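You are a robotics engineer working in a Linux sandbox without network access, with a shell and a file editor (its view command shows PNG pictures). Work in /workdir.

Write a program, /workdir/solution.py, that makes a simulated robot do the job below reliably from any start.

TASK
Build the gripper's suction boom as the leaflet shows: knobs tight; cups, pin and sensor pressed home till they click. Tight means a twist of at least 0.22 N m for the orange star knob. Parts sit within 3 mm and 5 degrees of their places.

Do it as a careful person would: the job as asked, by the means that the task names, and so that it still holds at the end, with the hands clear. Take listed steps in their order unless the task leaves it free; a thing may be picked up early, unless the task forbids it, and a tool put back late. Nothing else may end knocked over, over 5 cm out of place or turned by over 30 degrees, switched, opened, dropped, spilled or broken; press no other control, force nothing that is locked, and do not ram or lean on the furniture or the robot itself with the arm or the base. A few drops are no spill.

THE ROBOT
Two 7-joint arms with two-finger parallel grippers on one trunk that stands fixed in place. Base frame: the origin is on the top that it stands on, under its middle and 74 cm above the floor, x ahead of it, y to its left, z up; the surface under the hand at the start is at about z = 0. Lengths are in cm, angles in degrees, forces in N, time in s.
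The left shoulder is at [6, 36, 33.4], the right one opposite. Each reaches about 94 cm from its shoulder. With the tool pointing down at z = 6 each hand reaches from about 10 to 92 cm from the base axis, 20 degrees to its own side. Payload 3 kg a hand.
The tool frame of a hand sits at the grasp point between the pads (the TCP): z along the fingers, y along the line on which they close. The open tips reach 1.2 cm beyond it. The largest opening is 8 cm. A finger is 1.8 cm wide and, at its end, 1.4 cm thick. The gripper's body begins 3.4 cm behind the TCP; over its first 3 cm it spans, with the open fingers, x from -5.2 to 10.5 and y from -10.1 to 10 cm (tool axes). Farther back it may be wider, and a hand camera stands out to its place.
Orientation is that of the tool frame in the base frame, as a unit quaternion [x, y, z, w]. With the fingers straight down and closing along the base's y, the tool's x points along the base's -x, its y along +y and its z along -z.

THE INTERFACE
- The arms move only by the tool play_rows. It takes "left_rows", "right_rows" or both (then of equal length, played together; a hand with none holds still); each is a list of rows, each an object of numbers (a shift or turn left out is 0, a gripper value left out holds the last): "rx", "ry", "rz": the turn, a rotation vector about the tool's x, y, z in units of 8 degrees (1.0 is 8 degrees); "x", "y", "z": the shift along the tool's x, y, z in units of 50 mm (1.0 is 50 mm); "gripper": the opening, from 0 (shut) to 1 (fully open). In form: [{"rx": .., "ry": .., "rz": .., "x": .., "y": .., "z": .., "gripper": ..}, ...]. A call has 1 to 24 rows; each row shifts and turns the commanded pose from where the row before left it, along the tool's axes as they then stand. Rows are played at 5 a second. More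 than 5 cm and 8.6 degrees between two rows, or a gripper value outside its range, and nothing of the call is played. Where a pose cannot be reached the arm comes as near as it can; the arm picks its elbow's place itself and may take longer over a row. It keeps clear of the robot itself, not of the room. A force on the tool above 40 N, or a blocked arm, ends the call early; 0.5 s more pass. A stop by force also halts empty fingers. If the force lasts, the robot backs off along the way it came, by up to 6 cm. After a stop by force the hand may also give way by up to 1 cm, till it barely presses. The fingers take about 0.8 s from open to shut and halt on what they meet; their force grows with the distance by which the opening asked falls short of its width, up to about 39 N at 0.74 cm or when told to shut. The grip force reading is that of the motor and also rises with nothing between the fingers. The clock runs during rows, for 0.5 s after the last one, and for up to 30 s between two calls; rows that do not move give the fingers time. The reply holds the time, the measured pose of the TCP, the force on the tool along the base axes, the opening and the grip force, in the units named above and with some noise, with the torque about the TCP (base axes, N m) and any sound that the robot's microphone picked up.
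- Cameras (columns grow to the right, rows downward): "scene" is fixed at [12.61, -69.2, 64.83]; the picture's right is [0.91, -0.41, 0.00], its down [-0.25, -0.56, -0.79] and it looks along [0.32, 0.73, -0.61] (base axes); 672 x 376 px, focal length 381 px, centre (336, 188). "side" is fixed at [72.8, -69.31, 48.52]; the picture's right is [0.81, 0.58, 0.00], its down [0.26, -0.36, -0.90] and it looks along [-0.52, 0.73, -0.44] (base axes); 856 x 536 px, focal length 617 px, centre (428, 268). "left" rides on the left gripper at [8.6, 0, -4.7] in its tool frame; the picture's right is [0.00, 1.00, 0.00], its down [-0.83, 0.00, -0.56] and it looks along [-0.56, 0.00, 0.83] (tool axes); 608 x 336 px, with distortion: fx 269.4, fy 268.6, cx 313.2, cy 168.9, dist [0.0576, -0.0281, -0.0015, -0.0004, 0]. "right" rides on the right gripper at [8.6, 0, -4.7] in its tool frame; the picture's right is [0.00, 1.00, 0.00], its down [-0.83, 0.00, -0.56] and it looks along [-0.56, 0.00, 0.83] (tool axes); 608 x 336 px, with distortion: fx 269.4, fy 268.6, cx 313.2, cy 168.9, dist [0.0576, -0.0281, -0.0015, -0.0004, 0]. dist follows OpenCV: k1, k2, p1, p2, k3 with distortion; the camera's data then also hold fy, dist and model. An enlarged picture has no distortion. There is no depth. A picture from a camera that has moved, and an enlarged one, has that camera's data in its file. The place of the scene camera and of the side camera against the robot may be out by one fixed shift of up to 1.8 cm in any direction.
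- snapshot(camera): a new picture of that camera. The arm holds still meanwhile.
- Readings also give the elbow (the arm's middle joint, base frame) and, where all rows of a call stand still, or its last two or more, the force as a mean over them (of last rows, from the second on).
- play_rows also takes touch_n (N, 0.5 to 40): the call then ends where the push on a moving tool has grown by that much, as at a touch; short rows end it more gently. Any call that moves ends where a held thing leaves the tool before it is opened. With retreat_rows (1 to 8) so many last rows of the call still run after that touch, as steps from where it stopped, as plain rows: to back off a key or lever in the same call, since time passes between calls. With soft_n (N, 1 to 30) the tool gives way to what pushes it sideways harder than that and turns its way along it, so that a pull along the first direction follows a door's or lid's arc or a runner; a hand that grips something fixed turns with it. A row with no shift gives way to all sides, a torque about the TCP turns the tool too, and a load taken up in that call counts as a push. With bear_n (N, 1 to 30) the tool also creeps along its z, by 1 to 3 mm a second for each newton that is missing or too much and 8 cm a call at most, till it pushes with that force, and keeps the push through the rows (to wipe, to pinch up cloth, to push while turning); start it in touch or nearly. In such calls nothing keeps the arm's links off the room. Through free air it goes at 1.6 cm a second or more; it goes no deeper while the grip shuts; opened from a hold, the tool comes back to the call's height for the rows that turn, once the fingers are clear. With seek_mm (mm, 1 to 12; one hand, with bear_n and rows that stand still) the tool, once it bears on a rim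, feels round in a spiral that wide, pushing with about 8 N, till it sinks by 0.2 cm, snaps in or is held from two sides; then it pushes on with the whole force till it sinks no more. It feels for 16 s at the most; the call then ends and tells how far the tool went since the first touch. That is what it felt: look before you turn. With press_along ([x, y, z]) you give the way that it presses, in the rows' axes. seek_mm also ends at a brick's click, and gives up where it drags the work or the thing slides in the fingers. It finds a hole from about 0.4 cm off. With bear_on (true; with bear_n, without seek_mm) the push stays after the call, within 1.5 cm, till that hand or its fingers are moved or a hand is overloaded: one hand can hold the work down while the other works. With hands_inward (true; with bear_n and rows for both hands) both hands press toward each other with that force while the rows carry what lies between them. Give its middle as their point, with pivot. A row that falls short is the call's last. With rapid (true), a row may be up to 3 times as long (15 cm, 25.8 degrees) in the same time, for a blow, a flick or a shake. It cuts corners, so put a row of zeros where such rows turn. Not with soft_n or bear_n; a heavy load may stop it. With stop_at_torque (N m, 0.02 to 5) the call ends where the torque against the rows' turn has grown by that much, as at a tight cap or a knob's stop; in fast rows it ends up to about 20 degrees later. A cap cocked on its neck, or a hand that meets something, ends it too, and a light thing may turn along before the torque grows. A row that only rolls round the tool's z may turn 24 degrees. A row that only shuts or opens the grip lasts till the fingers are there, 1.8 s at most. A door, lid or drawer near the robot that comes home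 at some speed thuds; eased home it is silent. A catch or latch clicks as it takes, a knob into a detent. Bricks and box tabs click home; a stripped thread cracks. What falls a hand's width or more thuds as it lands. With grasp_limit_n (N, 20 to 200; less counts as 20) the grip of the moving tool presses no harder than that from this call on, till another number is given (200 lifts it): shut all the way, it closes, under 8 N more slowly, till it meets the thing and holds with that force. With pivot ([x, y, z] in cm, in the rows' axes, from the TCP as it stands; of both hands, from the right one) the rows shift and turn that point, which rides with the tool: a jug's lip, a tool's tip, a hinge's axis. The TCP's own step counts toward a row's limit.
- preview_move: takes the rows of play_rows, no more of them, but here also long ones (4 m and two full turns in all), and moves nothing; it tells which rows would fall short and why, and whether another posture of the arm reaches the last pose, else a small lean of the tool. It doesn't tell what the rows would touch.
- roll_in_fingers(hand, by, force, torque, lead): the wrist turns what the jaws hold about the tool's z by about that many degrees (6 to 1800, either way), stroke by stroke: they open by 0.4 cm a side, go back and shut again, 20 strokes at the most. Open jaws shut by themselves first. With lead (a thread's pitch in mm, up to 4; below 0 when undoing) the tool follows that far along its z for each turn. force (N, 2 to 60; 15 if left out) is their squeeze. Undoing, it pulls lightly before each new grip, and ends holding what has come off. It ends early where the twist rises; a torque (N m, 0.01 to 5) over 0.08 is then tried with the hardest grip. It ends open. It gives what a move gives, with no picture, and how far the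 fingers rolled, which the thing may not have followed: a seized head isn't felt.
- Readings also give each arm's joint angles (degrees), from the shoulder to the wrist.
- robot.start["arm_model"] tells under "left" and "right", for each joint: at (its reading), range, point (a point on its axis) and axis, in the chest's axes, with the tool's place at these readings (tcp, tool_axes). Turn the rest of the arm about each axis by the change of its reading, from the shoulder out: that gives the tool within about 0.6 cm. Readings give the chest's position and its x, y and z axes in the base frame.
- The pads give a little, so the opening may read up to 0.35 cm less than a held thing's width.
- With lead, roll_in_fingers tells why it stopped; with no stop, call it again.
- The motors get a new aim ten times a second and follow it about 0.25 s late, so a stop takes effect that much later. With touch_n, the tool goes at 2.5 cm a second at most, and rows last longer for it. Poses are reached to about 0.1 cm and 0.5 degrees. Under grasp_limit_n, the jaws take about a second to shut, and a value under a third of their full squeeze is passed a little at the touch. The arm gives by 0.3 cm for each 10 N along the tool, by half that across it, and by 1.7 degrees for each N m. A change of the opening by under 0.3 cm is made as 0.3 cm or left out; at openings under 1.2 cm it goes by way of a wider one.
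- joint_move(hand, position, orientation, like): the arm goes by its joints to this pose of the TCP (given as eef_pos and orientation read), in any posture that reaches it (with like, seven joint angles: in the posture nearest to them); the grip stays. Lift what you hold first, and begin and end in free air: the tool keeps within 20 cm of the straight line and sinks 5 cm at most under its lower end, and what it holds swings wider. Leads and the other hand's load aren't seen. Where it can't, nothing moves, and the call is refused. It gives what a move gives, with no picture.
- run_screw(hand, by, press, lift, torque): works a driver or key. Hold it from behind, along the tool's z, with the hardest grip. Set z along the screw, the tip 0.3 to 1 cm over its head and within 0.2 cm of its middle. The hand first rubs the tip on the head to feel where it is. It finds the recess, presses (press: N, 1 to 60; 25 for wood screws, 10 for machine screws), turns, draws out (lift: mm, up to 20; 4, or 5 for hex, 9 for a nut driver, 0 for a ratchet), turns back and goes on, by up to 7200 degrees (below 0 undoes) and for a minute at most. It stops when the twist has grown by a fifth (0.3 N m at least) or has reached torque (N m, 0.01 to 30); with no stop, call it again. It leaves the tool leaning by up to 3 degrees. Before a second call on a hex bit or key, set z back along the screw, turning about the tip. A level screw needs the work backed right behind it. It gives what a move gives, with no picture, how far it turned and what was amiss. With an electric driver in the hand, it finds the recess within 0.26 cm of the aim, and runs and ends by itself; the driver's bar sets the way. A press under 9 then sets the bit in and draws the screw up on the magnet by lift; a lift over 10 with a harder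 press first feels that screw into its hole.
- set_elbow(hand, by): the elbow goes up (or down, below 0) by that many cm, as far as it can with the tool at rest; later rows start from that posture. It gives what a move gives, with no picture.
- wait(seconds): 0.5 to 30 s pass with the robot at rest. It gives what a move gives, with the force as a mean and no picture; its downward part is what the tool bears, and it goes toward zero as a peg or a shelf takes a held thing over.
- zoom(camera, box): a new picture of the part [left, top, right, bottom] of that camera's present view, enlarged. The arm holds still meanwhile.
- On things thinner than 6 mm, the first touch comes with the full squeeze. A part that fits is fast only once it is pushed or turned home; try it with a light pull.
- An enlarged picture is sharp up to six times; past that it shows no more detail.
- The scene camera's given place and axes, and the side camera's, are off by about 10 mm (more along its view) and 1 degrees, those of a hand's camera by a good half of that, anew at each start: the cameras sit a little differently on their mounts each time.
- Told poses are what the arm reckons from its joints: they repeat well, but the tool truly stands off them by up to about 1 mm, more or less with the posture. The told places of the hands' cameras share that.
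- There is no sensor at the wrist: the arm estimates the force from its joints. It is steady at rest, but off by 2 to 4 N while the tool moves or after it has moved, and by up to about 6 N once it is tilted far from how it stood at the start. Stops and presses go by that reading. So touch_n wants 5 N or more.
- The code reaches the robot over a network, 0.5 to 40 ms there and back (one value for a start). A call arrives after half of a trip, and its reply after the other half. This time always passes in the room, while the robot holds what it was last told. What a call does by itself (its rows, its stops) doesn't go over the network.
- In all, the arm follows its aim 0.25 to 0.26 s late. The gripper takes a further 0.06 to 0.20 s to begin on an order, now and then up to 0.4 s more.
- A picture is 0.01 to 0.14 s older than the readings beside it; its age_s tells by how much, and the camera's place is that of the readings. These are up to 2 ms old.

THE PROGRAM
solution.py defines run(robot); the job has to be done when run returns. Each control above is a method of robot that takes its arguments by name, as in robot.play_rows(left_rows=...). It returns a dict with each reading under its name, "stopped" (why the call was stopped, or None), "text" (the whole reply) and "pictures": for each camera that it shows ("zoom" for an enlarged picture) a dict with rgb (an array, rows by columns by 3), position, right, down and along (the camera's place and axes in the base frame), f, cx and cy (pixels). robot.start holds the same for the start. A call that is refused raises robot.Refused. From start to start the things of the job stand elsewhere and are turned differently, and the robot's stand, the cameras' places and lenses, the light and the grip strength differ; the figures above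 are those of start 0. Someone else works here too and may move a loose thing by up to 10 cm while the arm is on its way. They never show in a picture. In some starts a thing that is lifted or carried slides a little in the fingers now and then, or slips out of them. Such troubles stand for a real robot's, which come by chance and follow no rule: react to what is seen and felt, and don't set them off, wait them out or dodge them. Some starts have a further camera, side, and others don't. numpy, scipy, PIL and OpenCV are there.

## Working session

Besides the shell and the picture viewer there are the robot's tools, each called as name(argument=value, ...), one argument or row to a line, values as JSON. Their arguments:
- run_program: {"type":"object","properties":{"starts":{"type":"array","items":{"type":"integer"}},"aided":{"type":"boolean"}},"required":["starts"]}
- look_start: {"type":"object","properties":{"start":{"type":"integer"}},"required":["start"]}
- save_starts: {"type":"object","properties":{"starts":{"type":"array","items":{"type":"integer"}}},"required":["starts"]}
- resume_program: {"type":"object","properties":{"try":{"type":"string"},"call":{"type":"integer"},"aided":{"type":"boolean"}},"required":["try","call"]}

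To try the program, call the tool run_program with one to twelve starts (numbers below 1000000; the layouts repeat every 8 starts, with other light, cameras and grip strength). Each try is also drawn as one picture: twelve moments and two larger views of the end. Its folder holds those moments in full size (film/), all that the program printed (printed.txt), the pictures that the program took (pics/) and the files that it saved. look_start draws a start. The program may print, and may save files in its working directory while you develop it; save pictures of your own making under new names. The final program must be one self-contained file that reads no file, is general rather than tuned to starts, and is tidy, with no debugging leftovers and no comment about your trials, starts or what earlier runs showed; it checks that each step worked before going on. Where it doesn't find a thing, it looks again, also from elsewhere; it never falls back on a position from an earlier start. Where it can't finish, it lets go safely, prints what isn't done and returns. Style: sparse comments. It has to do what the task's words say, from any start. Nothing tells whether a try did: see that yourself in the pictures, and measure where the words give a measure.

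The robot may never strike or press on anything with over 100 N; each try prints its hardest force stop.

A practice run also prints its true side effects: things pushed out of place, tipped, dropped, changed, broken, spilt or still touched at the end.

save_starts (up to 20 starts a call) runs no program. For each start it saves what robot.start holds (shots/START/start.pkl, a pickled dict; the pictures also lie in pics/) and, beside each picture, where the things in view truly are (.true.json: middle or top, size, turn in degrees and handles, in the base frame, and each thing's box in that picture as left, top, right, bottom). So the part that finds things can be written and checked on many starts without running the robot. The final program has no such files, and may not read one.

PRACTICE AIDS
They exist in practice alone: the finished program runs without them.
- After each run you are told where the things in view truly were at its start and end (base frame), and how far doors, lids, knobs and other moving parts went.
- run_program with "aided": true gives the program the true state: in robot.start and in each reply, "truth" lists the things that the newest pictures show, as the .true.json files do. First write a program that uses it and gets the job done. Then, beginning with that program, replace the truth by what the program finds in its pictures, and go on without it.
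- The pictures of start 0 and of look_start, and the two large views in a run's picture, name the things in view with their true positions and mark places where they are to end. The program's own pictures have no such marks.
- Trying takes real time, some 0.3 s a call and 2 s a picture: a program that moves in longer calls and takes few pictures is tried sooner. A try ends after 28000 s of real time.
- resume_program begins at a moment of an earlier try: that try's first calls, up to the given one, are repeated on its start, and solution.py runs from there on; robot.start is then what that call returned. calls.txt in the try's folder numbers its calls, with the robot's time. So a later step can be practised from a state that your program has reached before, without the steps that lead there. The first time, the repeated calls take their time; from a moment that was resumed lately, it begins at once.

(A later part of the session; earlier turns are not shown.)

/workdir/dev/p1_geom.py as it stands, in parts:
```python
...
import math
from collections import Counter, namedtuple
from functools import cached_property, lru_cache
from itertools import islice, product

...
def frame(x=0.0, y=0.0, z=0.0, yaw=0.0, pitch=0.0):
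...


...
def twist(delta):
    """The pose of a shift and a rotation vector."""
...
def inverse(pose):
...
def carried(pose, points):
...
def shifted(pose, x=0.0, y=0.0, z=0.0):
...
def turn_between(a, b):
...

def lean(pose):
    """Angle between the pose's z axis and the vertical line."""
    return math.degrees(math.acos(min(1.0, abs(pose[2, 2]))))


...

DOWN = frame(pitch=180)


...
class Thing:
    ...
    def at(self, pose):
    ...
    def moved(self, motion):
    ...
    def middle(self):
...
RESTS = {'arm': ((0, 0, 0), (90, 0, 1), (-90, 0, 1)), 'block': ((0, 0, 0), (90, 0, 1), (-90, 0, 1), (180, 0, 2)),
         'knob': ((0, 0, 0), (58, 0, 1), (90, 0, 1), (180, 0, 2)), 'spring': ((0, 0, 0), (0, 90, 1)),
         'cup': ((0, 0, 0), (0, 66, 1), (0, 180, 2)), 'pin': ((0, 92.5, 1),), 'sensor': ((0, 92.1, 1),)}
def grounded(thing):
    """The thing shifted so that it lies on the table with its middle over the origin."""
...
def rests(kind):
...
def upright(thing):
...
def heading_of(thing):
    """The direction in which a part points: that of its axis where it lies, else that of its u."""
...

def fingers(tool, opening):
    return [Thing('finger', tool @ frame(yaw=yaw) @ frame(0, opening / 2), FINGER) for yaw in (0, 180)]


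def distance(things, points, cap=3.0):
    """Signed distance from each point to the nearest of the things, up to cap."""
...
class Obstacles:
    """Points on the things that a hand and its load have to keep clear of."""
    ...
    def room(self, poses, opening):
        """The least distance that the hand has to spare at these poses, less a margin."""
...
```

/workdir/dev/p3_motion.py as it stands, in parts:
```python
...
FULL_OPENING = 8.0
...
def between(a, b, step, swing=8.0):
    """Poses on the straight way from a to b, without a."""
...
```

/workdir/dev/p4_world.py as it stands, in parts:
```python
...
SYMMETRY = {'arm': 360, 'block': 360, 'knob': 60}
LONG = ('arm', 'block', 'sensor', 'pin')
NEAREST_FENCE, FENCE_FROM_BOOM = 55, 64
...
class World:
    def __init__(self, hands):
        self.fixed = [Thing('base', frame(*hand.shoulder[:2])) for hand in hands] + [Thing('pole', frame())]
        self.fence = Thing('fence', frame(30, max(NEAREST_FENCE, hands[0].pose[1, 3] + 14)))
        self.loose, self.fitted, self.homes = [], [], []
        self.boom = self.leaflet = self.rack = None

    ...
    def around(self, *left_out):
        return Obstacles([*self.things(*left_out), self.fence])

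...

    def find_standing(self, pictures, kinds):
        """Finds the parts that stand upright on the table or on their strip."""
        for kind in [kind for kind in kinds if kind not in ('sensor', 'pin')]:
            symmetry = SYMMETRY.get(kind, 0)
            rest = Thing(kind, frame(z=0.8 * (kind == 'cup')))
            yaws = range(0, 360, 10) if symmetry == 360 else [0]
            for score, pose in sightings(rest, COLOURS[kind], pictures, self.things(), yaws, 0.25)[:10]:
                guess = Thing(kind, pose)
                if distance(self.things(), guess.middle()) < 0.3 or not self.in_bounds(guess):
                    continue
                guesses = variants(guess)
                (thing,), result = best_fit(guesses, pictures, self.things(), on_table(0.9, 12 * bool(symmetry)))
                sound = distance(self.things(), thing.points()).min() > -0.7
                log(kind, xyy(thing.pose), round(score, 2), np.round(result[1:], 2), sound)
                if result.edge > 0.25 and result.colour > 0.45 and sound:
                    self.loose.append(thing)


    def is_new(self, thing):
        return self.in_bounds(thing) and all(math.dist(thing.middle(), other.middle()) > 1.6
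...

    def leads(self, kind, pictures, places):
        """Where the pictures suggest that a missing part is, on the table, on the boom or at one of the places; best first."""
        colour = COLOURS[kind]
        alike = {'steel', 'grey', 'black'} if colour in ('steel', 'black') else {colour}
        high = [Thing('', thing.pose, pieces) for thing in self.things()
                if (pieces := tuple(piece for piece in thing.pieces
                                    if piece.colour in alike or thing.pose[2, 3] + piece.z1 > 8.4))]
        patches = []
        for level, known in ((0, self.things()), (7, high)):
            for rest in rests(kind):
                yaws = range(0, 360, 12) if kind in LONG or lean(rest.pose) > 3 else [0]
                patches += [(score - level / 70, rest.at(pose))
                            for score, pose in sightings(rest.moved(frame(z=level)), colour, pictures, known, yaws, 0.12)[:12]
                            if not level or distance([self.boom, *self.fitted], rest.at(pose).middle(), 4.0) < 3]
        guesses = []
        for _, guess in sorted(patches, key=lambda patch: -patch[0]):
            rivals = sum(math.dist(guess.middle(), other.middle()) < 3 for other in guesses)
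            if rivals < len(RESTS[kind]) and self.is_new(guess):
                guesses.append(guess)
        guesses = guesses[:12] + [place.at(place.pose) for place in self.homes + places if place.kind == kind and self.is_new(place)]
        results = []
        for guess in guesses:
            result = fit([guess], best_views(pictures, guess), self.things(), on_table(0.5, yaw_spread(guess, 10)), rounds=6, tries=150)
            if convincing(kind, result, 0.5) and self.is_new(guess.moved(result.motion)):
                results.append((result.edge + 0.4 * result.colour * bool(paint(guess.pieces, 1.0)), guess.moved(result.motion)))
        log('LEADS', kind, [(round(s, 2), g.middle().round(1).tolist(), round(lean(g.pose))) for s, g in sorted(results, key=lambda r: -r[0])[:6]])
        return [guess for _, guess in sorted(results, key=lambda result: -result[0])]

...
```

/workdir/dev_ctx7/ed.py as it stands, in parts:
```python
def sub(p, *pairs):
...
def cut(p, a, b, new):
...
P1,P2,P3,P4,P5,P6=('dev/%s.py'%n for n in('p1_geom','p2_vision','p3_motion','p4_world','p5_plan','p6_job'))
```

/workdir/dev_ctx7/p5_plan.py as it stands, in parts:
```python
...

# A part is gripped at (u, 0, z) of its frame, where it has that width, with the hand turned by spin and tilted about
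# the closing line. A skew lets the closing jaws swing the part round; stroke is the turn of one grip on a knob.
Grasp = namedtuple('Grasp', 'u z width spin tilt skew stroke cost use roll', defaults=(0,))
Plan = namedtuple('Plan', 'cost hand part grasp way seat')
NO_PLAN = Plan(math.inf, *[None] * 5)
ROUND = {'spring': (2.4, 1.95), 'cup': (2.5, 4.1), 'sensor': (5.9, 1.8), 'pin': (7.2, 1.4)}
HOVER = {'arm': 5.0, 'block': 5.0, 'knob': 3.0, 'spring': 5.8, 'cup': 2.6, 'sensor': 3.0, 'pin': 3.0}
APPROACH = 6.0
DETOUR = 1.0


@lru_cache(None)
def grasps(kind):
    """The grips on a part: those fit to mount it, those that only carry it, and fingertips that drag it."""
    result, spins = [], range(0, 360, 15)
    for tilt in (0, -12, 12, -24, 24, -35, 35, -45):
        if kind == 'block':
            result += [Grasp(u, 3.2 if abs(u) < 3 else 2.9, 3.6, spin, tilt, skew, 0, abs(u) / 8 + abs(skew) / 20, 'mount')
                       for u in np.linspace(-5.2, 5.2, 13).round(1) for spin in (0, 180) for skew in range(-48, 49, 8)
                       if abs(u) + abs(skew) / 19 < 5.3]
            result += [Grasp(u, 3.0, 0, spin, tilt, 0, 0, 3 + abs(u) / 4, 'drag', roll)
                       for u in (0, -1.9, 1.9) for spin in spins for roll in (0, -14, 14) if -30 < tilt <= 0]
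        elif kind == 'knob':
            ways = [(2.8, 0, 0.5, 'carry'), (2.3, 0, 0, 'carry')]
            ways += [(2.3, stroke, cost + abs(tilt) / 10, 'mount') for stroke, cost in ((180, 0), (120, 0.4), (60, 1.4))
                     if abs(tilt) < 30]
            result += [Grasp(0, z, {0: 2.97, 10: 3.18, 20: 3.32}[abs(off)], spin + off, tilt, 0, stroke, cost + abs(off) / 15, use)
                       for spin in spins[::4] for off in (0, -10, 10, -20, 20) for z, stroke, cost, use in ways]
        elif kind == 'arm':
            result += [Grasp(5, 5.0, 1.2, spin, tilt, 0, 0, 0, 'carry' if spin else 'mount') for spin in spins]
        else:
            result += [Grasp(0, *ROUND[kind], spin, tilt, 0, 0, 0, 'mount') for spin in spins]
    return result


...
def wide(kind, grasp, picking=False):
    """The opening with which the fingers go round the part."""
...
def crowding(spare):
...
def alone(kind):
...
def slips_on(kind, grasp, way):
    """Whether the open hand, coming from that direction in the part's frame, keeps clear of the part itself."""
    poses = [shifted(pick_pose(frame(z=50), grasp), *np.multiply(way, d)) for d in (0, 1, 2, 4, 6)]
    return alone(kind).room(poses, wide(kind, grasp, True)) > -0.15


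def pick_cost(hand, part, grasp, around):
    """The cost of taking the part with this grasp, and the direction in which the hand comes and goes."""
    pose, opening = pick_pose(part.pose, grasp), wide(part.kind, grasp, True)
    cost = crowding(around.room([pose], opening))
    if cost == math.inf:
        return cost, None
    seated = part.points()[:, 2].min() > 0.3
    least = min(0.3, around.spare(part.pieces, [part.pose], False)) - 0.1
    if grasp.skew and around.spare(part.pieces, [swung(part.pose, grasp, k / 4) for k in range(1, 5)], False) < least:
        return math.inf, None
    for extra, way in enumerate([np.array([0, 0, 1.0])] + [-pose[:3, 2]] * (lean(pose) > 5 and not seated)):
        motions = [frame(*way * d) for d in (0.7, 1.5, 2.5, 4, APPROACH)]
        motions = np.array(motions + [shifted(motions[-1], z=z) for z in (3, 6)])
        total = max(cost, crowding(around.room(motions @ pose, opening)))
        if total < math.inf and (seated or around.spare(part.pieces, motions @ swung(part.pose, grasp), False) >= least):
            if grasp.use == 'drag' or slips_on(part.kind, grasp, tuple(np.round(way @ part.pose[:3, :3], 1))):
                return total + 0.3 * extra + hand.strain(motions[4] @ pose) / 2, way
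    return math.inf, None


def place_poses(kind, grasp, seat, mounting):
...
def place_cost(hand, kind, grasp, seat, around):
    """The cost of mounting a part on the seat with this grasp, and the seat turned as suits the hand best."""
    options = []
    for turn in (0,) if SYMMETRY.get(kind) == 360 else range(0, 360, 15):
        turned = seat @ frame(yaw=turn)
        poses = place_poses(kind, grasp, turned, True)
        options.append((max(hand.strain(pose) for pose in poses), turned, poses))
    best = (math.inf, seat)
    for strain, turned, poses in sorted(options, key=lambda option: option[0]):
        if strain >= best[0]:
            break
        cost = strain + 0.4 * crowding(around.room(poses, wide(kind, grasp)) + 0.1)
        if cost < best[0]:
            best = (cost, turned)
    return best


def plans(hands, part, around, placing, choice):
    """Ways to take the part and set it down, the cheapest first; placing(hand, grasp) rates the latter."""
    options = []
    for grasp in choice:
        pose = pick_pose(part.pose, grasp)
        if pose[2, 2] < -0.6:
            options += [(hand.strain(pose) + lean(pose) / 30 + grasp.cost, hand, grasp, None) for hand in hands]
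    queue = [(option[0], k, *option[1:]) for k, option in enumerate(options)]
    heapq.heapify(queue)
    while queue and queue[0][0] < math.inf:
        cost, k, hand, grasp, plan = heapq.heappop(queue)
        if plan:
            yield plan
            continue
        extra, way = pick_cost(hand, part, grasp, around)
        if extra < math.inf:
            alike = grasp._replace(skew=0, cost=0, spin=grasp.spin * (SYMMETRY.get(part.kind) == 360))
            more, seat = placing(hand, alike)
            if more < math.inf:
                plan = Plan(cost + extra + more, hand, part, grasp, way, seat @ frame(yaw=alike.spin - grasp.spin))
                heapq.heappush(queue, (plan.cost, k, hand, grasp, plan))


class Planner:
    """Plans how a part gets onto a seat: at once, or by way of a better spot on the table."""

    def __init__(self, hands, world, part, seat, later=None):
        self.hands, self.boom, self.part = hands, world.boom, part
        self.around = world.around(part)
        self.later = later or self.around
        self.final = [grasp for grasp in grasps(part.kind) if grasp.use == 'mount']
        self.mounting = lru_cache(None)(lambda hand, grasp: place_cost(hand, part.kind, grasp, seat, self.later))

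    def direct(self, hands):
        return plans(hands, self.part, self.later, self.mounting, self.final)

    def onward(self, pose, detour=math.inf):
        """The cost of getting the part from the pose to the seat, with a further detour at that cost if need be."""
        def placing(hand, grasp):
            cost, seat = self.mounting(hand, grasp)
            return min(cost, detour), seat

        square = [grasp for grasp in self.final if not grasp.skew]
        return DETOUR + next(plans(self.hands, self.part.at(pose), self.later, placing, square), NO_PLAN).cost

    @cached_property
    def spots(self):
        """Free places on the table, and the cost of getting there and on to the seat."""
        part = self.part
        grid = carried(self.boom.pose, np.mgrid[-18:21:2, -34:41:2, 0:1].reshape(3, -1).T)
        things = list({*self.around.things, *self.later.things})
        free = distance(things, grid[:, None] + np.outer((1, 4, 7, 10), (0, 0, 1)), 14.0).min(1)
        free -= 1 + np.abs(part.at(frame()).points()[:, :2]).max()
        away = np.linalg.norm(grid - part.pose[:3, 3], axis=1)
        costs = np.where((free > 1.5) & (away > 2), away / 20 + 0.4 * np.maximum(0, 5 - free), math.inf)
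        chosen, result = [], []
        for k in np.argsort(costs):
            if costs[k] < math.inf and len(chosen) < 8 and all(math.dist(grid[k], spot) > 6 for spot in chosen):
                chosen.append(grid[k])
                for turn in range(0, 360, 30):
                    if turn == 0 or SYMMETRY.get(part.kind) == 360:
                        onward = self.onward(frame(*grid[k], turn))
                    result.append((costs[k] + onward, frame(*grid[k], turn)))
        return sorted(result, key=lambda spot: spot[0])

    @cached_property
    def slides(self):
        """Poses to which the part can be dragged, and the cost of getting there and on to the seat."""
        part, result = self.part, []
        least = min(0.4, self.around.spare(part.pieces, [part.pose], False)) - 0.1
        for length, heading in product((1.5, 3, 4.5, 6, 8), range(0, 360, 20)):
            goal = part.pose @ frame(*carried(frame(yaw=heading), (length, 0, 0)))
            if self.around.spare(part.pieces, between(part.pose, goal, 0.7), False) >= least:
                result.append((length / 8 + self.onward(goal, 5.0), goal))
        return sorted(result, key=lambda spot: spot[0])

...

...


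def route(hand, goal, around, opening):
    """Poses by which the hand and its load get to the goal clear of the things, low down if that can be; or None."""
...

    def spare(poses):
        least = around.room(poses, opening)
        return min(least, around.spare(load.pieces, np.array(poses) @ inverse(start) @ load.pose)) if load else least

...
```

```bash
cd /workdir && cat dev/dbg.py dev/build.sh dev/ed.py dev/x8.py dev/sim.py dev/t_common.py dev/t22.py dev/lg.sh dev/show.sh
```

```text
# ---- dev only
import pickle, time, traceback
np.set_printoptions(precision=2, suppress=True, linewidth=200)
LOG = open('log.txt', 'w')
class Spy:
    def __init__(s, robot):
        s.r = robot; s.start = robot.start; s.Refused = robot.Refused; s.n = 0; s.clock = 0; s.truth = None
    def __getattr__(s, name):
        def f(**k):
            try:
                r = getattr(s.r, name)(**k)
            except s.r.Refused as e:
                s.n += 1
                log('REFUSED', name, e); raise
            s.n += 1
            s.clock = r.get('clock', s.clock)
            if 'truth' in r and name in ('zoom', 'snapshot'):
                T = r['truth']; s.truth = T['things'] if isinstance(T, dict) else T
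            if name == 'preview_move':
                if 'fall short' in r['text']: log('  preview', ' '.join(r['text'].split())[:170])
            elif 'left_eef_pos' in r:
                h = 'left' if 'left_rows' in k or k.get('hand') == 'left' else 'right'
                extra = {a: v for a, v in r.items() if not a.startswith(('left_', 'right_', 'chest', 'left joints', 'right joints', 'stopped', 'stops so', 'head pan')) and a not in ('text', 'truth', 'pictures', 'clock')}
                R = Rotation.from_quat(r[h + '_orientation']).as_matrix()
                log('  ', h[0], len(k.get(h + '_rows', [])), {a: v for a, v in k.items() if 'rows' not in a} or '', r[h + '_eef_pos'], 'yaw %.0f lean %.0f' % (np.degrees(np.arctan2(-R[0, 1], R[1, 1])), np.degrees(np.arccos(min(1, -R[2, 2])))), 'F', r[h + '_wrist_force'], 'Tz', r[h + '_torque'][2], 'op', r[h + '_opening'], r[h + '_grip_force'], 'E', np.round(r[h + '_elbow']).astype(int), 'sw %.0f' % swivel(h, r),
                    (r['stopped'] or '').replace('the force on the tool changed by as much as was asked', 'TOUCH').split('; the comm')[0][:200], extra or '')
            return r
        return f
SPY = []
def swivel(h, r):
    S = np.array([6, 36 if h == 'left' else -36, 33.4]); u = np.array(r[h + '_eef_pos']) - 20.7 * Rotation.from_quat(r[h + '_orientation']).as_matrix()[:, 2] - S
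    u /= np.linalg.norm(u); side = np.cross((0, 0, 1), u); side /= np.linalg.norm(side); e = r[h + '_elbow'] - S
    return np.degrees(np.arctan2(e @ side, e @ np.cross(u, side)))
def log(*a):
    print('%d %.0f' % (SPY[0].n, SPY[0].clock) if SPY else '', *a, file=LOG, flush=True)
def dump(x):
    def plain(v):
        if isinstance(v, Thing): return ('T', v.kind, v.pose, [tuple(q) for q in v.pieces])
        return [plain(w) for w in v] if isinstance(v, (list, tuple)) else v
    name = 'd%04d.pkl' % SPY[0].n
    pickle.dump(plain(x), open(name, 'wb')); return name
def xyy(T):
    return np.r_[T[:3, 3], np.degrees(np.arctan2(T[1, 0], T[0, 0])), np.degrees(np.arccos(np.clip(T[2, 2], -1, 1)))]
_picture = Hand.picture
def picture(self, *a, **k):
    p = _picture(self, *a, **k)
    ok, png = cv2.imencode('.png', p.rgb[:, :, ::-1])
    p.name = 'p%04d' % SPY[0].n
    p.truth = SPY[0].truth
    pickle.dump(dict(png=png, f=p.f, cx=p.centre[0], cy=p.centre[1], side=self.side, tool=p.tool, opening=self.opening, mount=self.mount, told=self.told_mount, truth=SPY[0].truth, load=None if self.load is None else (self.load.kind, self.load.pose)), open(p.name + '.pkl', 'wb'))
    log('PIC', p.name, self.side, 'f %.0f' % p.f)
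    return p
Hand.picture = picture
KN = {'black cup arm': 'arm', 'yellow stem spring': 'spring', 'red locator block': 'block', 'blue bellows cup': 'cup', 'tall locating pin': 'pin', 'orange-tipped sensor': 'sensor', 'orange star knob': 'knob'}
MID = {'arm': (2.3, 0, 3.65), 'block': (0, 0, 1.5), 'knob': (0, 0, 1.2), 'spring': (0, 0, 1.65), 'cup': (0, 0, 2.05), 'pin': (0, 0, 5.05), 'sensor': (0, 0, 4.05)}
def check_truth(thing, picture):
    T = [t for t in getattr(picture, 'truth', None) or [] if KN.get(t['name']) == thing.kind]
    if T:
        m = carried(thing.pose, MID[thing.kind])
        t = min(T, key=lambda t: np.linalg.norm(m - t['centre']))
        sy = SYMMETRY.get(thing.kind)
        log('    truth err', m - t['centre'], 'yaw %.1f' % ((xyy(thing.pose)[3] - t['yaw'] - 90 - 30 * (sy == 60) + sy / 2) % sy - sy / 2) if sy else '', 'tilt', t['tilt'], 'vs %.1f' % xyy(thing.pose)[4])
def run(robot):
    robot = Spy(robot); SPY.append(robot)
    t0 = time.process_time()
    job = Job(robot)
    try:
        job.build(); job.finish()
        log('DONE', time.process_time() - t0); print('done')
    except Exception as e:
        log(traceback.format_exc()); print('failed:', repr(e))
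cd /workdir; cat dev/p1_geom.py dev/p2_vision.py dev/p3_motion.py dev/p4_world.py dev/p5_plan.py dev/p6_job.py dev/dbg.py $1 > solution.py; python -m py_compile solution.py
def sub(p, *pairs):
    s = open(p).read()
    for a, b in pairs:
        assert s.count(a) == 1, (p, s.count(a), a)
        s = s.replace(a, b)
    open(p, 'w').write(s)
def cut(p, a, b, new):
    s = open(p).read(); i = s.index(a); j = s.index(b, i) if b else len(s)
    open(p, 'w').write(s[:i] + new + s[j:])
P1,P2,P3,P4,P5,P6=('dev/%s.py'%n for n in('p1_geom','p2_vision','p3_motion','p4_world','p5_plan','p6_job'))

# drop harness: lets go 1..7 s after a lift
class Drop:
    due = None; rng = None; chance = {}; count = 0
_getattr = Spy.__getattr__
def _ga(s, name):
    f = _getattr(s, name)
    if name != 'play_rows': return f
    def g(**k):
        side = 'left' if 'left_rows' in k else 'right'; rows = k[side + '_rows']
        if any(r.get('gripper', 0) > 0 for r in rows): Drop.due = None
        if Drop.due is None or 'touch_n' in k or 'bear_n' in k: return f(**k)
        n = max(0, int(Drop.due / 0.2))
        if n >= len(rows):
            Drop.due -= 0.2 * len(rows) + 0.7; return f(**k)
        Drop.due = None; rows = [dict(r) for r in rows[:n + 1]]
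        rows[-1]['gripper'] = min(1, s.op[side] / 8 + 0.12); Drop.count += 1
        f(**{side + '_rows': rows + [{}]}); r = dict(f(**{side + '_rows': [{'gripper': 0}, {}]}))
        log('FORCED DROP', r[side + '_eef_pos']); r['stopped'] = 'the held thing left the tool'
        return r
    return g
Spy.__getattr__ = _ga
_note = Job.note_hold
def note_hold(self, plan):
    _note(self, plan); SPY[0].op = {plan.hand.side: plan.hand.opening}
    if Drop.rng is None: Drop.rng = np.random.default_rng(int(abs(self.hands[0].told_mount[0, 3] + self.hands[0].mount[0, 3]) * 1e4))
    if Drop.rng.random() < Drop.chance(plan.part.kind): Drop.due = Drop.rng.uniform(0.8, 6.5)
Job.note_hold = note_hold
import sys,pickle,json,time
for f in ('p1_geom','p2_vision','p3_motion','p4_world','p5_plan','p6_job'): exec(open(f'dev/{f}.py').read())
np.set_printoptions(precision=1,suppress=True,linewidth=170)
def log(*a):
    if a[0] in ('NO ROUTE','TROUBLE'): print('  ',*a)
def dump(x): return ''
def xyy(T): return np.r_[T[:2,3],np.degrees(np.arctan2(T[1,0],T[0,0]))]
KN={'black cup arm':'arm','yellow stem spring':'spring','red locator block':'block','blue bellows cup':'cup','tall locating pin':'pin','orange-tipped sensor':'sensor','orange star knob':'knob'}
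LEAF={0:(53.7,-1,0.3),1:(45.6,21,3),7:(55,14.6,-2.5)}
class R:
    class Refused(Exception): pass
    def __init__(s,n): s.start=pickle.load(open(f'shots/{n}/start.pkl','rb'))
def truth(n):
    T={}
    import glob
    for m in (n,n+8):
        for f in glob.glob(f'shots/{m}/pics/*.true.json'):
            d=json.load(open(f)); d=d['things'] if isinstance(d,dict) else d
            for t in d:
                k=KN.get(t['name']); x,y,_=t['centre']
                if k and all(q!=k or abs(a-x)+abs(b-y)>1 for q,a,b in T): T[k,x,y]=Thing(k,frame(x,y,t['foot_top_z'][0],t['yaw']+90+30*(k=='knob'))@frame(-2.3*(k=='arm')))
    return list(T.values())
Hand.reaches=lambda s,p:max(map(s.strain,p))<math.inf
def teleport(s,poses,opening=None,**k):
    s.aim=poses[-1]; s.op=s.op if opening is None else opening
    if s.load: TOPS.append(round(max(p[2,3] for p in poses)))
TOPS=[]; Hand.op=8; Hand.opening=property(lambda s:s.op)
Hand.go=teleport; Hand.raise_elbow=lambda s:None
class Sim(Job):
    def survey(s):
        W=s.world; W.loose=s.parts; pin=[t for t in W.loose if t.kind=='pin'][0].pose[:2,3]
        W.boom=Thing('boom',frame(pin[0]+4,pin[1]+40)); W.rack=Thing('rack',frame(pin[0]+3,pin[1])); x,y,a=s.leaf
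        W.fence.pose=frame(30,pin[1]+104); W.fixed+=[W.boom,W.rack,Thing('leaflet',frame(x,y,.3,a,30))]+[Thing('strip', shifted(c.pose, z=-0.8)) for c in W.loose if c.kind == 'cup']
    def search(s): pass
    def measure(s,*a): pass
    def approach(s,plan,replan):
        mounting=plan.seat[2,3]>1
        g=plan.grasp; t=time.process_time()
        print('  %s %s %s c%.1f u%g sp%d ti%d sk%d st%d ro%d w%g'%(plan.part.kind,plan.hand.side[0],'M' if mounting else 'STAGE' if g.use!='drag' else 'DRAG',plan.cost,g.u,g.spin,g.tilt,g.skew,g.stroke,g.roll,g.width),xyy(plan.part.pose),'' if mounting else xyy(plan.seat),'%.0fs'%(t-s.t)) if (plan.cost>3.5 or plan.part.kind=='block' or not mounting or s.v) else 0; s.t=t
        s.look_down(plan.hand,plan.part.pose[:3,3]); h=plan.hand; s.travel(h,shifted(pick_pose(plan.part.pose,g),*plan.way*APPROACH),wide(plan.part.kind,g,True))
        if g.use!='drag':
            s.world.loose.remove(plan.part); h.load=plan.part.at(shifted(swung(plan.part.pose,g),*plan.way*APPROACH))
            try: s.travel(h,s.tool_for(h,plan.seat,HOVER[plan.part.kind] if mounting else 3))
            finally: h.load=None; s.world.loose.append(plan.part)
            h.aim=shifted(plan.seat@held_at(g),z=5)
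        return plan
    def mount(s,plan): s.world.loose.remove(plan.part); plan.part.pose=plan.seat; s.world.fitted.append(plan.part)
    def relocate(s,plan): plan.part.pose=plan.seat
def random_layout(n):
    rng=np.random.default_rng(n); U=rng.uniform
    dx,dy=rng.choice([0,0,0,-5,5]),rng.choice([-10,-5,0,0,5,10,15]); O=frame(dx,dy)
    P=[Thing('pin',O@frame(26,-37,.5)),Thing('sensor',O@frame(32,-37,.5))]+[Thing('cup',O@frame(43,y,.8)) for y in(-19,-27,-35)]
    leaf=(U(50.5,55.5)+dx,U(-5,15)+dy,U(-4,12))
    F=[Thing('boom',O@frame(30,3)),Thing('rack',O@frame(29,-37)),Thing('leaflet',frame(*leaf[:2],.3,leaf[2],30)),Thing('base',frame(6,36)),Thing('base',frame(6,-36))]
    for k,c,xs,ys,a in(('block',1,(16,33),(-29,-23),25),('arm',3,(14,39),(28,50),35),('spring',3,(34,51),(24,46),0),('knob',4,(33.5,47),(-8,24),30)):
        while sum(t.kind==k for t in P)<c:
            t=Thing(k,O@frame(U(*xs),U(*ys),0,U(-a,a))); q=t.points(); 
            if min(distance(P+F,q*(1,1,0)+(0,0,z)).min() for z in (0.3,2,4))>(0.1 if k=='block' else .4) and distance(P[5:],q,9.).min()>1.8: P.append(t)
    return P,leaf
def blockonly(j):
    j.survey(); W=j.world; b=W.boom
    for t,v,y in zip([t for t in W.loose if t.kind=='arm' and j.v==-1],(STUDS[0],*STUDS[2:]),(0,180,0)): W.loose.remove(t); t.pose=b.pose@frame(0,v,5.2,y); W.fitted.append(t)
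    for k in range(5):
        if j.work_on(STEPS[3],k): break
if __name__=='__main__':
  for n in map(int,sys.argv[2:]):
    j=Sim(R(0)); j.v=int(sys.argv[1]); j.parts,j.leaf=(truth(n),json.load(open('tmp/leaf.json'))[n]) if n<8 else random_layout(n); j.t=t0=time.process_time(); print('L',n,[xyy(t.pose)[:2]-(26,-37) for t in j.parts if t.kind=='pin'][0],[xyy(t.pose) for t in j.parts if t.kind=='block'][0])
    try: j.build() if j.v>=0 else blockonly(j)
    except Trouble as e: print('  FAILED',e)
    print('  total %.0fs'%(time.process_time()-t0),TOPS); TOPS.clear()
import sys,pickle,glob,json,time
exec(open('dev/p1_geom.py').read()); exec(open('dev/p2_vision.py').read())
sys.path.insert(0,'dev')
from mont import mont
np.set_printoptions(precision=3,suppress=True,linewidth=170)
CAM_AX = np.array([[0, 1., 0], [-0.8266, 0, -0.5627], [-0.5627, 0, 0.8266]]).T
U,_,V=np.linalg.svd(CAM_AX); MOUNT=pose_of([8.58,0,-4.72],U@V)
class H:
    def __init__(s,m): s.mount=m
X=np.load('tmp/D0.npy'); H0={'left':H(MOUNT@twist(X[:6])),'right':H(MOUNT@twist(X[6:12]))}
def old(f,hand=None):
    p=pickle.load(open(f,'rb')); h=p['hand']
    C=np.c_[p['right'],p['down'],p['along']]; U,_,V=np.linalg.svd(C); C=U@V
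    return Picture(p,hand or H0[h],pose_of(p['last'][h+'_eef_pos'],C@MOUNT[:3,:3].T),p['last'][h+'_opening'])
def draw(pic,things,others=(),z=2,col=(255,0,255),im=None):
    if im is None: im=cv2.resize((255*(pic.rgb[:,:,::-1]/255.)**.75).astype(np.uint8),None,fx=z,fy=z,interpolation=cv2.INTER_CUBIC)
    for th in things:
        t=Template(pic,[th],[o for o in [*things,*others] if o is not th])
        for u in pic.project(t.edges): cv2.circle(im,tuple(int(x) for x in ((u+.5)*z-.5)*16),20,col,-1,cv2.LINE_AA,4)
    return im
def xyy(T): return np.r_[T[:3,3],np.degrees(np.arctan2(T[1,0],T[0,0]))]
def load(f,hand=None):
    d=pickle.load(open(f,'rb')); d['rgb']=cv2.imdecode(d['png'],1)[:,:,::-1].copy()
    p=Picture(d,hand or H(d['mount']),d['tool'],d['opening']); p.d=d; p.name=f; p.truth=d['truth']; return p
def bgr(p): return p.rgb[:,:,::-1].copy()
exec(open('dev/p3_motion.py').read()); exec(open('dev/p4_world.py').read())
VERB=[1]
def log(*a):
    if VERB[0]: print(*a)
KN={'black cup arm':'arm','yellow stem spring':'spring','red locator block':'block','blue bellows cup':'cup','tall locating pin':'pin','orange-tipped sensor':'sensor','orange star knob':'knob'}
def true_things(pics):
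    T={}
    for p in pics:
        for t in p.truth:
            k=KN.get(t['name'])
            if not k: continue
            x,y,_=t['centre']; yaw=t['yaw']+90
            P=frame(x,y,t['foot_top_z'][0],yaw+(30 if k=='knob' else 0))@frame(-2.3 if k=='arm' else 0)
            T[(k,round(x),round(y))]=Thing(k,P)
    return list(T.values())
exec(open('dev/t_common.py').read())
import re
MID = {'arm': (2.3, 0, 3.65), 'block': (0, 0, 1.5), 'knob': (0, 0, 1.2), 'spring': (0, 0, 1.65), 'cup': (0, 0, 2.05), 'pin': (0, 0, 5.05), 'sensor': (0, 0, 4.05)}
def xyy(T): return np.r_[T[:3, 3], np.degrees(np.arctan2(T[1, 0], T[0, 0])), np.degrees(np.arccos(np.clip(T[2, 2], -1, 1)))]
class HH: 
    def __init__(s,y): s.shoulder=[6,y,33.4]; s.pose=frame(45,26)
def nums(s): return np.array(s.split(),float)
def world_of(d):
    T=open(d+'/log.txt').read(); W=World([HH(36),HH(-36)])
    x=nums(re.findall(r"CAL left.*\[(.*?)\]",T)[0]); W.boom=Thing('boom',frame(x[0],x[1],0,x[3]))
    l=nums(re.findall(r"leaflet \[(.*?)\]",T)[-1]); r=nums(re.findall(r"rack \[(.*?)\]",T)[-1])
    W.rack=Thing('rack',frame(*r[:4])); W.fixed+=[W.boom,Thing('leaflet',frame(*l[:4],30)),W.rack]+[Thing('strip',W.boom.pose@frame(13,v)) for v in(-22,-30,-38)]
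    W.homes=[Thing(k,W.rack.pose@frame(u,0,.5)) for k in('pin','sensor') for u in(-3,3)]+[Thing('cup',W.boom.pose@frame(13,v,.8)) for v in(-22,-30,-38)]
    return W,T
if __name__=='__main__':
  VERB[0]=0
  for d in sys.argv[1:]:
    W,T=world_of(d); names=re.findall(r"PIC (p\d+)",T.split('OVERVIEW')[1])[:8]; pics=[load(f'{d}/{n}.pkl') for n in names]
    truth={}
    for p in pics:
        for t in p.truth:
            if t['name'] in KN and t['centre'][2]>-1: truth[KN[t['name']],round(t['centre'][0]),round(t['centre'][1])]=t
    W.fitted=[t for t in true_things(pics) if t.kind in('arm','block') and t.pose[2,3]>4]
    seats=[Thing(k,a.pose@frame(5,0,z)) for a in W.fitted if a.kind=='arm' for k,z in(('spring',3),('cup',6.4))]
    print(d)
    for kind in COUNTS:
        ts=[t for k,t in truth.items() if k[0]==kind and not(kind in('arm','block') and t['centre'][2]>5)]
        out=[]; t0=time.time()
        for n in range(len(ts)):
            L=W.leads(kind,pics,seats); hit=None
            for rank,g in enumerate(L):
                m=carried(g.pose,MID[kind]); t=min(ts,key=lambda t:math.dist(m,t['centre']))
                if math.dist(m,t['centre'])<2: hit=t; ts.remove(t); W.loose.append(g); out.append('r%d e%.1f t%d/%d'%(rank,math.dist(m,t['centre']),xyy(g.pose)[4],t['tilt'])); break
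            if not hit: break
        if out or ts: print('  ',kind,out,'MISSED',[(t['centre'],t['tilt']) for t in ts],'%.0fs'%(time.time()-t0),flush=True)
# usage: lg.sh RUN  -> log without motion lines
grep -v '^[0-9]* [0-9]*    [lr] [0-9]' /workdir/runs/$1/log.txt | grep -v ' PIC ' | cut -c1-220
# usage: show.sh RUN FROM TO
awk -v a=$2 -v b=$3 '$1>=a && $1<=b' /workdir/runs/$1/log.txt | grep -v " PIC \|preview" | sed "s/; the commanded.*//; s/{'hardest press[^}]*}//; s/the held thing left the tool/LEFT/; s/ (left hand)\| (right hand)//" | cut -c1-${4:-200}
```

```bash
cd /workdir && cp -r dev dev_ctx8 && cat > tmp/e1.py <<'EOF'
exec(open('dev/ed.py').read())
sub(P1,
("'knob': ((0, 0, 0), (58, 0, 1), (90, 0, 1), (180, 0, 2))", "'knob': ((0, 0, 0), (58, 0, 1), (90, 0, 2), (180, 0, 3))"),
("def fingers(tool, opening):", '''def nearest_rest(thing):
    """The angle by which the thing is off its nearest way of lying, that one's turns to stand, and the thing lying so."""
    up = thing.pose[2, :3] * (1, 1, np.sign(thing.pose[2, 2]) if thing.kind == 'spring' else 1)

    def off(rest):
        if thing.kind in ('arm', 'block'):
            return math.degrees(math.acos(np.clip(up @ rest.pose[2, :3], -1, 1)))
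        return abs(math.degrees(math.acos(np.clip(up[2], -1, 1)) - math.acos(rest.pose[2, 2])))

    rest, (_, _, turns) = min(zip(rests(thing.kind), RESTS[thing.kind]), key=lambda pair: off(pair[0]))
    return off(rest), turns, rest.moved(frame(*thing.middle()[:2], 0, heading_of(thing) - heading_of(rest)))


def fingers(tool, opening):'''),
("def lean(pose):", '''def levelled(tool):
    """The upright frame at the tool whose y lies along the closing line."""
    return frame(*tool[:3, 3], math.degrees(math.atan2(-tool[0, 1], tool[1, 1])))


def lean(pose):'''),
("DOWN = frame(pitch=180)", "DOWN = frame(pitch=180)\nUP = np.array([0, 0, 1.0])"),
("from collections import Counter, namedtuple\n", "from collections import Counter, namedtuple\nfrom contextlib import suppress\n"),
)
sub(P4,
("LONG = ('arm', 'block', 'sensor', 'pin')", "RODS = ('sensor', 'pin')\nLONG = ('arm', 'block', *RODS)"),
("self.loose, self.fitted, self.homes = [], [], []", "self.loose, self.fitted, self.homes, self.phantoms = [], [], [], []"),
("return Obstacles([*self.things(*left_out), self.fence])", "return Obstacles([*self.things(*left_out), *self.phantoms, self.fence])"),
('''    def find_standing(self, pictures, kinds):
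        """Finds the parts that stand upright on the table or on their strip."""
        for kind in [kind for kind in kinds if kind not in ('sensor', 'pin')]:''',
'''    def find_standing(self, pictures):
        """Finds the parts that stand upright on the table or on their strip."""
        for kind in ('block', 'cup', 'knob', 'spring', 'arm'):'''),
("                    self.loose.append(thing)\n\n\n", "                    self.loose.append(thing)\n\n"),
("    def leads(self, kind, pictures, places):", "    def leads(self, kind, pictures):"),
("on the table, on the boom or at one of the places; best first.", "on the table, on the boom or in a seat; best first."),
("for place in self.homes + places if", "for place in self.homes + self.phantoms if"),
)
cut(P5, "# A part is gripped at", "ROUND = ", '''# A part is gripped at (u, 0, z) of its frame, where it has that width, with the hand turned by spin and tilted about
# the closing line. A skew lets the closing jaws swing the part round; stroke is the turn of one grip on a knob.
# A grip that is made up for a part as it lies has a hold instead: the tool's shift and turn in the part's frame.
Grasp = namedtuple('Grasp', 'u z width spin tilt skew stroke cost use roll hold', defaults=(0, None))
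Plan = namedtuple('Plan', 'cost hand part grasp way seat final', defaults=(False,))
NO_PLAN = Plan(math.inf, *[None] * 5)
HANDLES = {'arm': [*((u, 0, 2.4) for u in (-1.7, 0, 1.7, 3.5, 5.2)), (0, 0, 0.3), (0, 0, 0.8), (5, 0, 4.4), (5, 0, 5.3)],
           'block': [*((1.7 * k, 0, 2.4) for k in range(-3, 4)), (0, 0, 0.3), (0, 0, 0.8)],
           **{kind: [(0, 0, z) for z in heights] for kind, heights in (
               ('knob', (0.2, 1.8, 2.4)), ('spring', (0.6, 1.65, 2.7)), ('cup', (0.6, 2.2, 2.7, 3.8)),
               ('sensor', (2.8, 4.4, 5.8, 7.0)), ('pin', (2.8, 4.4, 5.8, 7.2, 8.2)))}}
''')
sub(P5,
("Grasp(u, 3.0, 0, spin, tilt, 0, 0, 3 + abs(u) / 4, 'drag', roll)", "Grasp(u, 3.0, SHUT, spin, tilt, 0, 0, 3 + abs(u) / 4, 'drag', roll)"),
("DETOUR = 1.0\n", "DETOUR = 1.0\nSHUT = 0.3\n"),
('''@lru_cache(None)
def held_at(grasp):
    pose = frame(grasp.u, 0, grasp.z, grasp.spin, -grasp.tilt) @ twist([0, 0, 0, grasp.roll, 0, 0]) @ DOWN
    low_x, low_y = np.sign(pose[2, :2].round(3))
    return pose @ frame(0.9 * low_x, 1.4 * low_y, -1.2) if grasp.use == 'drag' else pose
''', '''def tool_at(point, spin, tilt, roll):
    return frame(*point, spin, -tilt) @ twist([0, 0, 0, roll, 0, 0]) @ DOWN


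def fingertips(pose):
    """The tool pose that has the shut fingers' lowest corner where the pose has the TCP."""
    low_x, low_y = np.sign(pose[2, :2].round(3))
    return pose @ frame(0.9 * low_x, (1.4 + SHUT / 2) * low_y, -1.2)


def made_up(part, tool, width, cost, use):
    hold = np.r_[carried(inverse(part.pose), tool[:3, 3]), turn_between(part.pose, tool)]
    return Grasp(0, 0, width, 0, 0, 0, 0, cost, use, 0, tuple(hold))


def fallen_grasps(part):
    """The grips on a fallen part: square ones that can turn it, and others that scoop it up as it comes."""
    points = Thing(part.kind, part.pose).points(0.25)
    result = []
    for handle, spin, tilt, roll in product(HANDLES[part.kind], range(0, 360, 15),
                                            (-54, -45, -36, -24, -12, 0, 10, 18, 25, 32), (0, -14, 14)):
        pose = tool_at(carried(part.pose, handle), heading_of(part) + spin, tilt, roll)
        line = np.abs(pose[:3, 1] @ part.pose[:3, :3])
        across = line[2] < 0.1 and (part.kind not in ('arm', 'block') or handle[2] > 3)
        square = not roll and (across or line.max() > 0.995)
        lowest = points[:, 2].min() + 0.22 + np.abs(pose[2, :3]) @ (0.9, 3.0, 1.2)
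        for lift in (0, 0.45, 0.9) if square else (0, 0.6) if tilt in (-45, -24, 0, 18) else ():
            tool = shifted(pose, z=max(0, lowest - pose[2, 3]) + lift)
            x, y, z = carried(inverse(tool), points).T
            pad, heart = ((np.abs(x) < size) & (z < depth) & (z > -1) for size, depth in ((0.9, 1.2), (0.6, 0.6) if square else (0.9, 0.9)))
            if heart.sum() > 5 and 0.8 < np.ptp(y[pad]) < min(np.ptp(y[heart]) + 0.08, FULL_OPENING - 1.2):
                tool = tool @ frame(0, (y[pad].min() + y[pad].max()) / 2)
                slant = -tool[:3, 2] @ part.pose[:3, 2]
                cost = lift + 0.15 * math.dist(tool[:3, 3], part.middle()) + (0 if square else 3 + 3 * (1 - line.max()))
                if square and part.kind in RODS and slant > 0.37 and handle[2] > 4:
                    result.append(made_up(part, tool, np.ptp(y[pad]), cost + 3 * (0.7 - slant), 'mount'))
                else:
                    result.append(made_up(part, tool, np.ptp(y[pad]), cost, 'carry' if square else 'scoop'))
    return result


@lru_cache(None)
def final_grasps(kind):
    """The grips that mount a part from the table."""
    return [grasp for grasp in (fallen_grasps(rests(kind)[0]) if kind in RODS else grasps(kind))
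            if grasp.use == 'mount' and not grasp.skew]


def drags(part):
    """Fingertips on the part's top, for where no grip gets at it."""
    points, result = part.points(0.25), []
    for spot in np.unique(carried(part.pose, HANDLES[part.kind])[:, :2].round(1), axis=0):
        top = points[np.linalg.norm(points[:, :2] - spot, axis=1) < 0.6, 2].max(initial=0)
        result += [made_up(part, fingertips(tool_at((*spot, top), spin, tilt, roll)), SHUT,
                           9 + 0.3 * math.dist(spot, part.middle()[:2]), 'drag')
                   for spin, tilt, roll in product(range(0, 360, 15), (0, -24, -45, -54), (0, -14, 14)) if 1 < top < 4.5]
    return result


@lru_cache(50000)
def held_at(grasp):
    if grasp.hold:
        return twist(grasp.hold)
    pose = tool_at((grasp.u, 0, grasp.z), grasp.spin, grasp.tilt, grasp.roll)
    return fingertips(pose) if grasp.use == 'drag' else pose
'''),
('''    return alone(kind).room(poses, wide(kind, grasp, True)) > -0.15
''', '''    if grasp.hold and alone(kind).room(poses[:1], grasp.width) < -0.3:
        return False
    return alone(kind).room(poses, wide(kind, grasp, True)) > -0.15
'''),
("    cost = crowding(around.room([pose], opening))\n", "    cost = crowding(hand.room(around, [pose], opening))\n"),
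('''    for extra, way in enumerate([np.array([0, 0, 1.0])] + [-pose[:3, 2]] * (lean(pose) > 5 and not seated)):
''', '''    ways = [(0, UP)] + [(0.3, -pose[:3, 2])] * (lean(pose) > 5 and not seated)
    ways += [(1.5, levelled(pose)[:3, :3] @ (side, 0, 0.08)) for side in (-1, 1) if grasp.hold and grasp.use != 'drag' and not seated]
    for extra, way in ways:
'''),
("crowding(around.room(motions @ pose, opening))", "crowding(hand.room(around, motions @ pose, opening))"),
("return total + 0.3 * extra + hand", "return total + extra + hand"),
("crowding(around.room(poses, wide(kind, grasp)) + 0.1)", "crowding(hand.room(around, poses, wide(kind, grasp)) + 0.1)"),
("def plans(hands, part, around, placing, choice):", '''def turnings(part, grasp):
    """Poses over the origin in which the grasp can leave a fallen part, with costs by how it would come to lie."""
    hold, options = held_at(grasp), []
    tools = [part.pose @ hold] if grasp.use == 'scoop' else [tool_at((0, 0, 0), 0, tilt, 0) for tilt in range(-54, 33, 3)]
    for tool in tools:
        held = Thing(part.kind, tool @ inverse(hold))
        off, turns, _ = nearest_rest(held)
        if off < (45 if turns else 20) or grasp.use == 'scoop':
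            options.append((4 * turns + off / (20 if turns else 8) + lean(tool) / 30, held))
    for cost, held in sorted(options, key=lambda option: option[0]):
        pose = grounded(held.moved(frame(yaw=-heading_of(held)))).pose
        if alone(part.kind).room([pose @ hold], wide(part.kind, grasp)) > 0:
            yield cost, pose


def plans(hands, part, around, placing, choice, final=False):'''),
("if pose[2, 2] < -0.6:", "if pose[2, 2] < -0.55:"),
("seat @ frame(yaw=alike.spin - grasp.spin))", "seat @ frame(yaw=alike.spin - grasp.spin), final)"),
("        least = around.room(poses, opening)\n        return min", "        least = hand.room(around, poses, opening)\n        return min"),
)
cut(P5, "class Planner:", "def route(", '''class Planner:
    """Plans how a part gets onto a seat: at once, or by way of a better spot on the table."""

    def __init__(self, hands, world, part, seat, later=None):
        self.hands, self.boom, self.part = hands, world.boom, part
        self.around = world.around(part)
        self.later = later or self.around
        self.choice = grasps(part.kind) if upright(part) else fallen_grasps(part)
        self.mounting = lru_cache(None)(lambda hand, grasp: place_cost(hand, part.kind, grasp, seat, self.later))
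        self.turnings = lru_cache(None)(lambda grasp: list(islice(turnings(part, grasp), 2)))

    def direct(self, hands):
        part = self.part
        sure = upright(part) or self.around.spare(part.pieces, [part.pose], False) > 0.6 and nearest_rest(part)[0] < 1
        return plans(hands, part, self.later, self.mounting, [grasp for grasp in self.choice if grasp.use == 'mount' and sure], True)

    def onward(self, pose, detour=math.inf):
        """The cost of getting the part from the pose to the seat, with a further detour at that cost if need be."""
        def placing(hand, grasp):
            cost, seat = self.mounting(hand, grasp)
            return min(cost, detour), seat

        return DETOUR + next(plans(self.hands, self.part.at(pose), self.later, placing, final_grasps(self.part.kind)), NO_PLAN).cost

    def freedom(self, places):
        """How far each of the places on the table is from any other thing."""
        things = list({*self.around.things, *self.later.things})
        return distance(things, places[:, None] * (1, 1, 0) + np.outer((1, 4, 7, 10), UP), 16.0).min(1)

    @cached_property
    def spots(self):
        """Free places on the table, and the cost of getting there and on to the seat."""
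        part, standing = self.part, upright(self.part)
        ready = rests(part.kind)[0].pose if part.kind in RODS else frame()
        grid = carried(self.boom.pose, np.mgrid[-18:21:2, -34:41:2, 0:1].reshape(3, -1).T)
        free = self.freedom(grid) - 1 - np.abs(part.at(ready).points()[:, :2]).max()
        away = np.linalg.norm(grid - part.pose[:3, 3], axis=1)
        costs = np.where((free > 1.5) & (away > 2), away / 20 + 0.4 * np.maximum(0, (5 if standing else 8) - free), math.inf)
        chosen, result = [], []
        for k in np.argsort(costs):
            if costs[k] < math.inf and len(chosen) < 8 and all(math.dist(grid[k], spot) > 6 for spot in chosen):
                chosen.append(grid[k])
                for turn in range(0, 360, 30):
                    if turn == 0 or part.kind in LONG:
                        onward = self.onward(frame(*grid[k], turn) @ ready, math.inf if standing else 8.0)
                    result.append((costs[k] + onward, frame(*grid[k], turn)))
        return sorted(result, key=lambda spot: spot[0])

    @cached_property
    def slides(self):
        """Poses to which the part can be dragged, and the cost of getting there and on to the seat."""
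        part, result = self.part, []
        least = min(0.4, self.around.spare(part.pieces, [part.pose], False)) - 0.1
        for length, heading in product((1.5, 3, 4.5, 6, 8), range(0, 360, 20)):
            goal = shifted(part.pose, *carried(frame(yaw=heading_of(part) + heading), (length, 0, 0)))
            if self.around.spare(part.pieces, between(part.pose, goal, 0.7), False) >= least:
                if part.kind == 'block' and upright(part):
                    result.append((length / 8 + self.onward(goal, 5.0), goal))
                else:
                    result.append((length / 8 + 16 - self.freedom(part.at(goal).middle()[None])[0], goal))
        return sorted(result, key=lambda spot: spot[0])

    def goals(self, grasp):
        if grasp.use == 'drag':
            return self.slides
        if not grasp.hold:
            return [] if self.part.kind in RODS else self.spots
        return sorted(((cost + more, spot @ pose) for more, pose in self.turnings(grasp) for cost, spot in self.spots),
                      key=lambda goal: goal[0])

    def placing(self, hand, grasp):
        best = (math.inf, None)
        for cost, goal in self.goals(grasp):
            if cost >= best[0]:
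                break
            if grasp.use == 'drag':
                poses = [pose @ held_at(grasp) for pose in (*between(self.part.pose, goal, 1.5), shifted(goal, z=3))]
            else:
                poses = place_poses(self.part.kind, grasp, goal, False)
                poses += [poses[-1] @ frame(z=-5)] * bool(grasp.hold)
            cost += max(map(hand.strain, poses))
            if cost < best[0]:
                cost += crowding(hand.room(self.around, poses, wide(self.part.kind, grasp)))
            if cost < best[0]:
                best = (cost, goal)
        return best

    def indirect(self, hands):
        return plans(hands, self.part, self.around, lru_cache(None)(self.placing), self.choice + drags(self.part))


''')
EOF
python tmp/e1.py && grep -n "slips_on" dev/p5_plan.py
```

```text
139:def slips_on(kind, grasp, way):
164:            if grasp.use == 'drag' or slips_on(part.kind, grasp, tuple(np.round(way @ part.pose[:3, :3], 1))):
```

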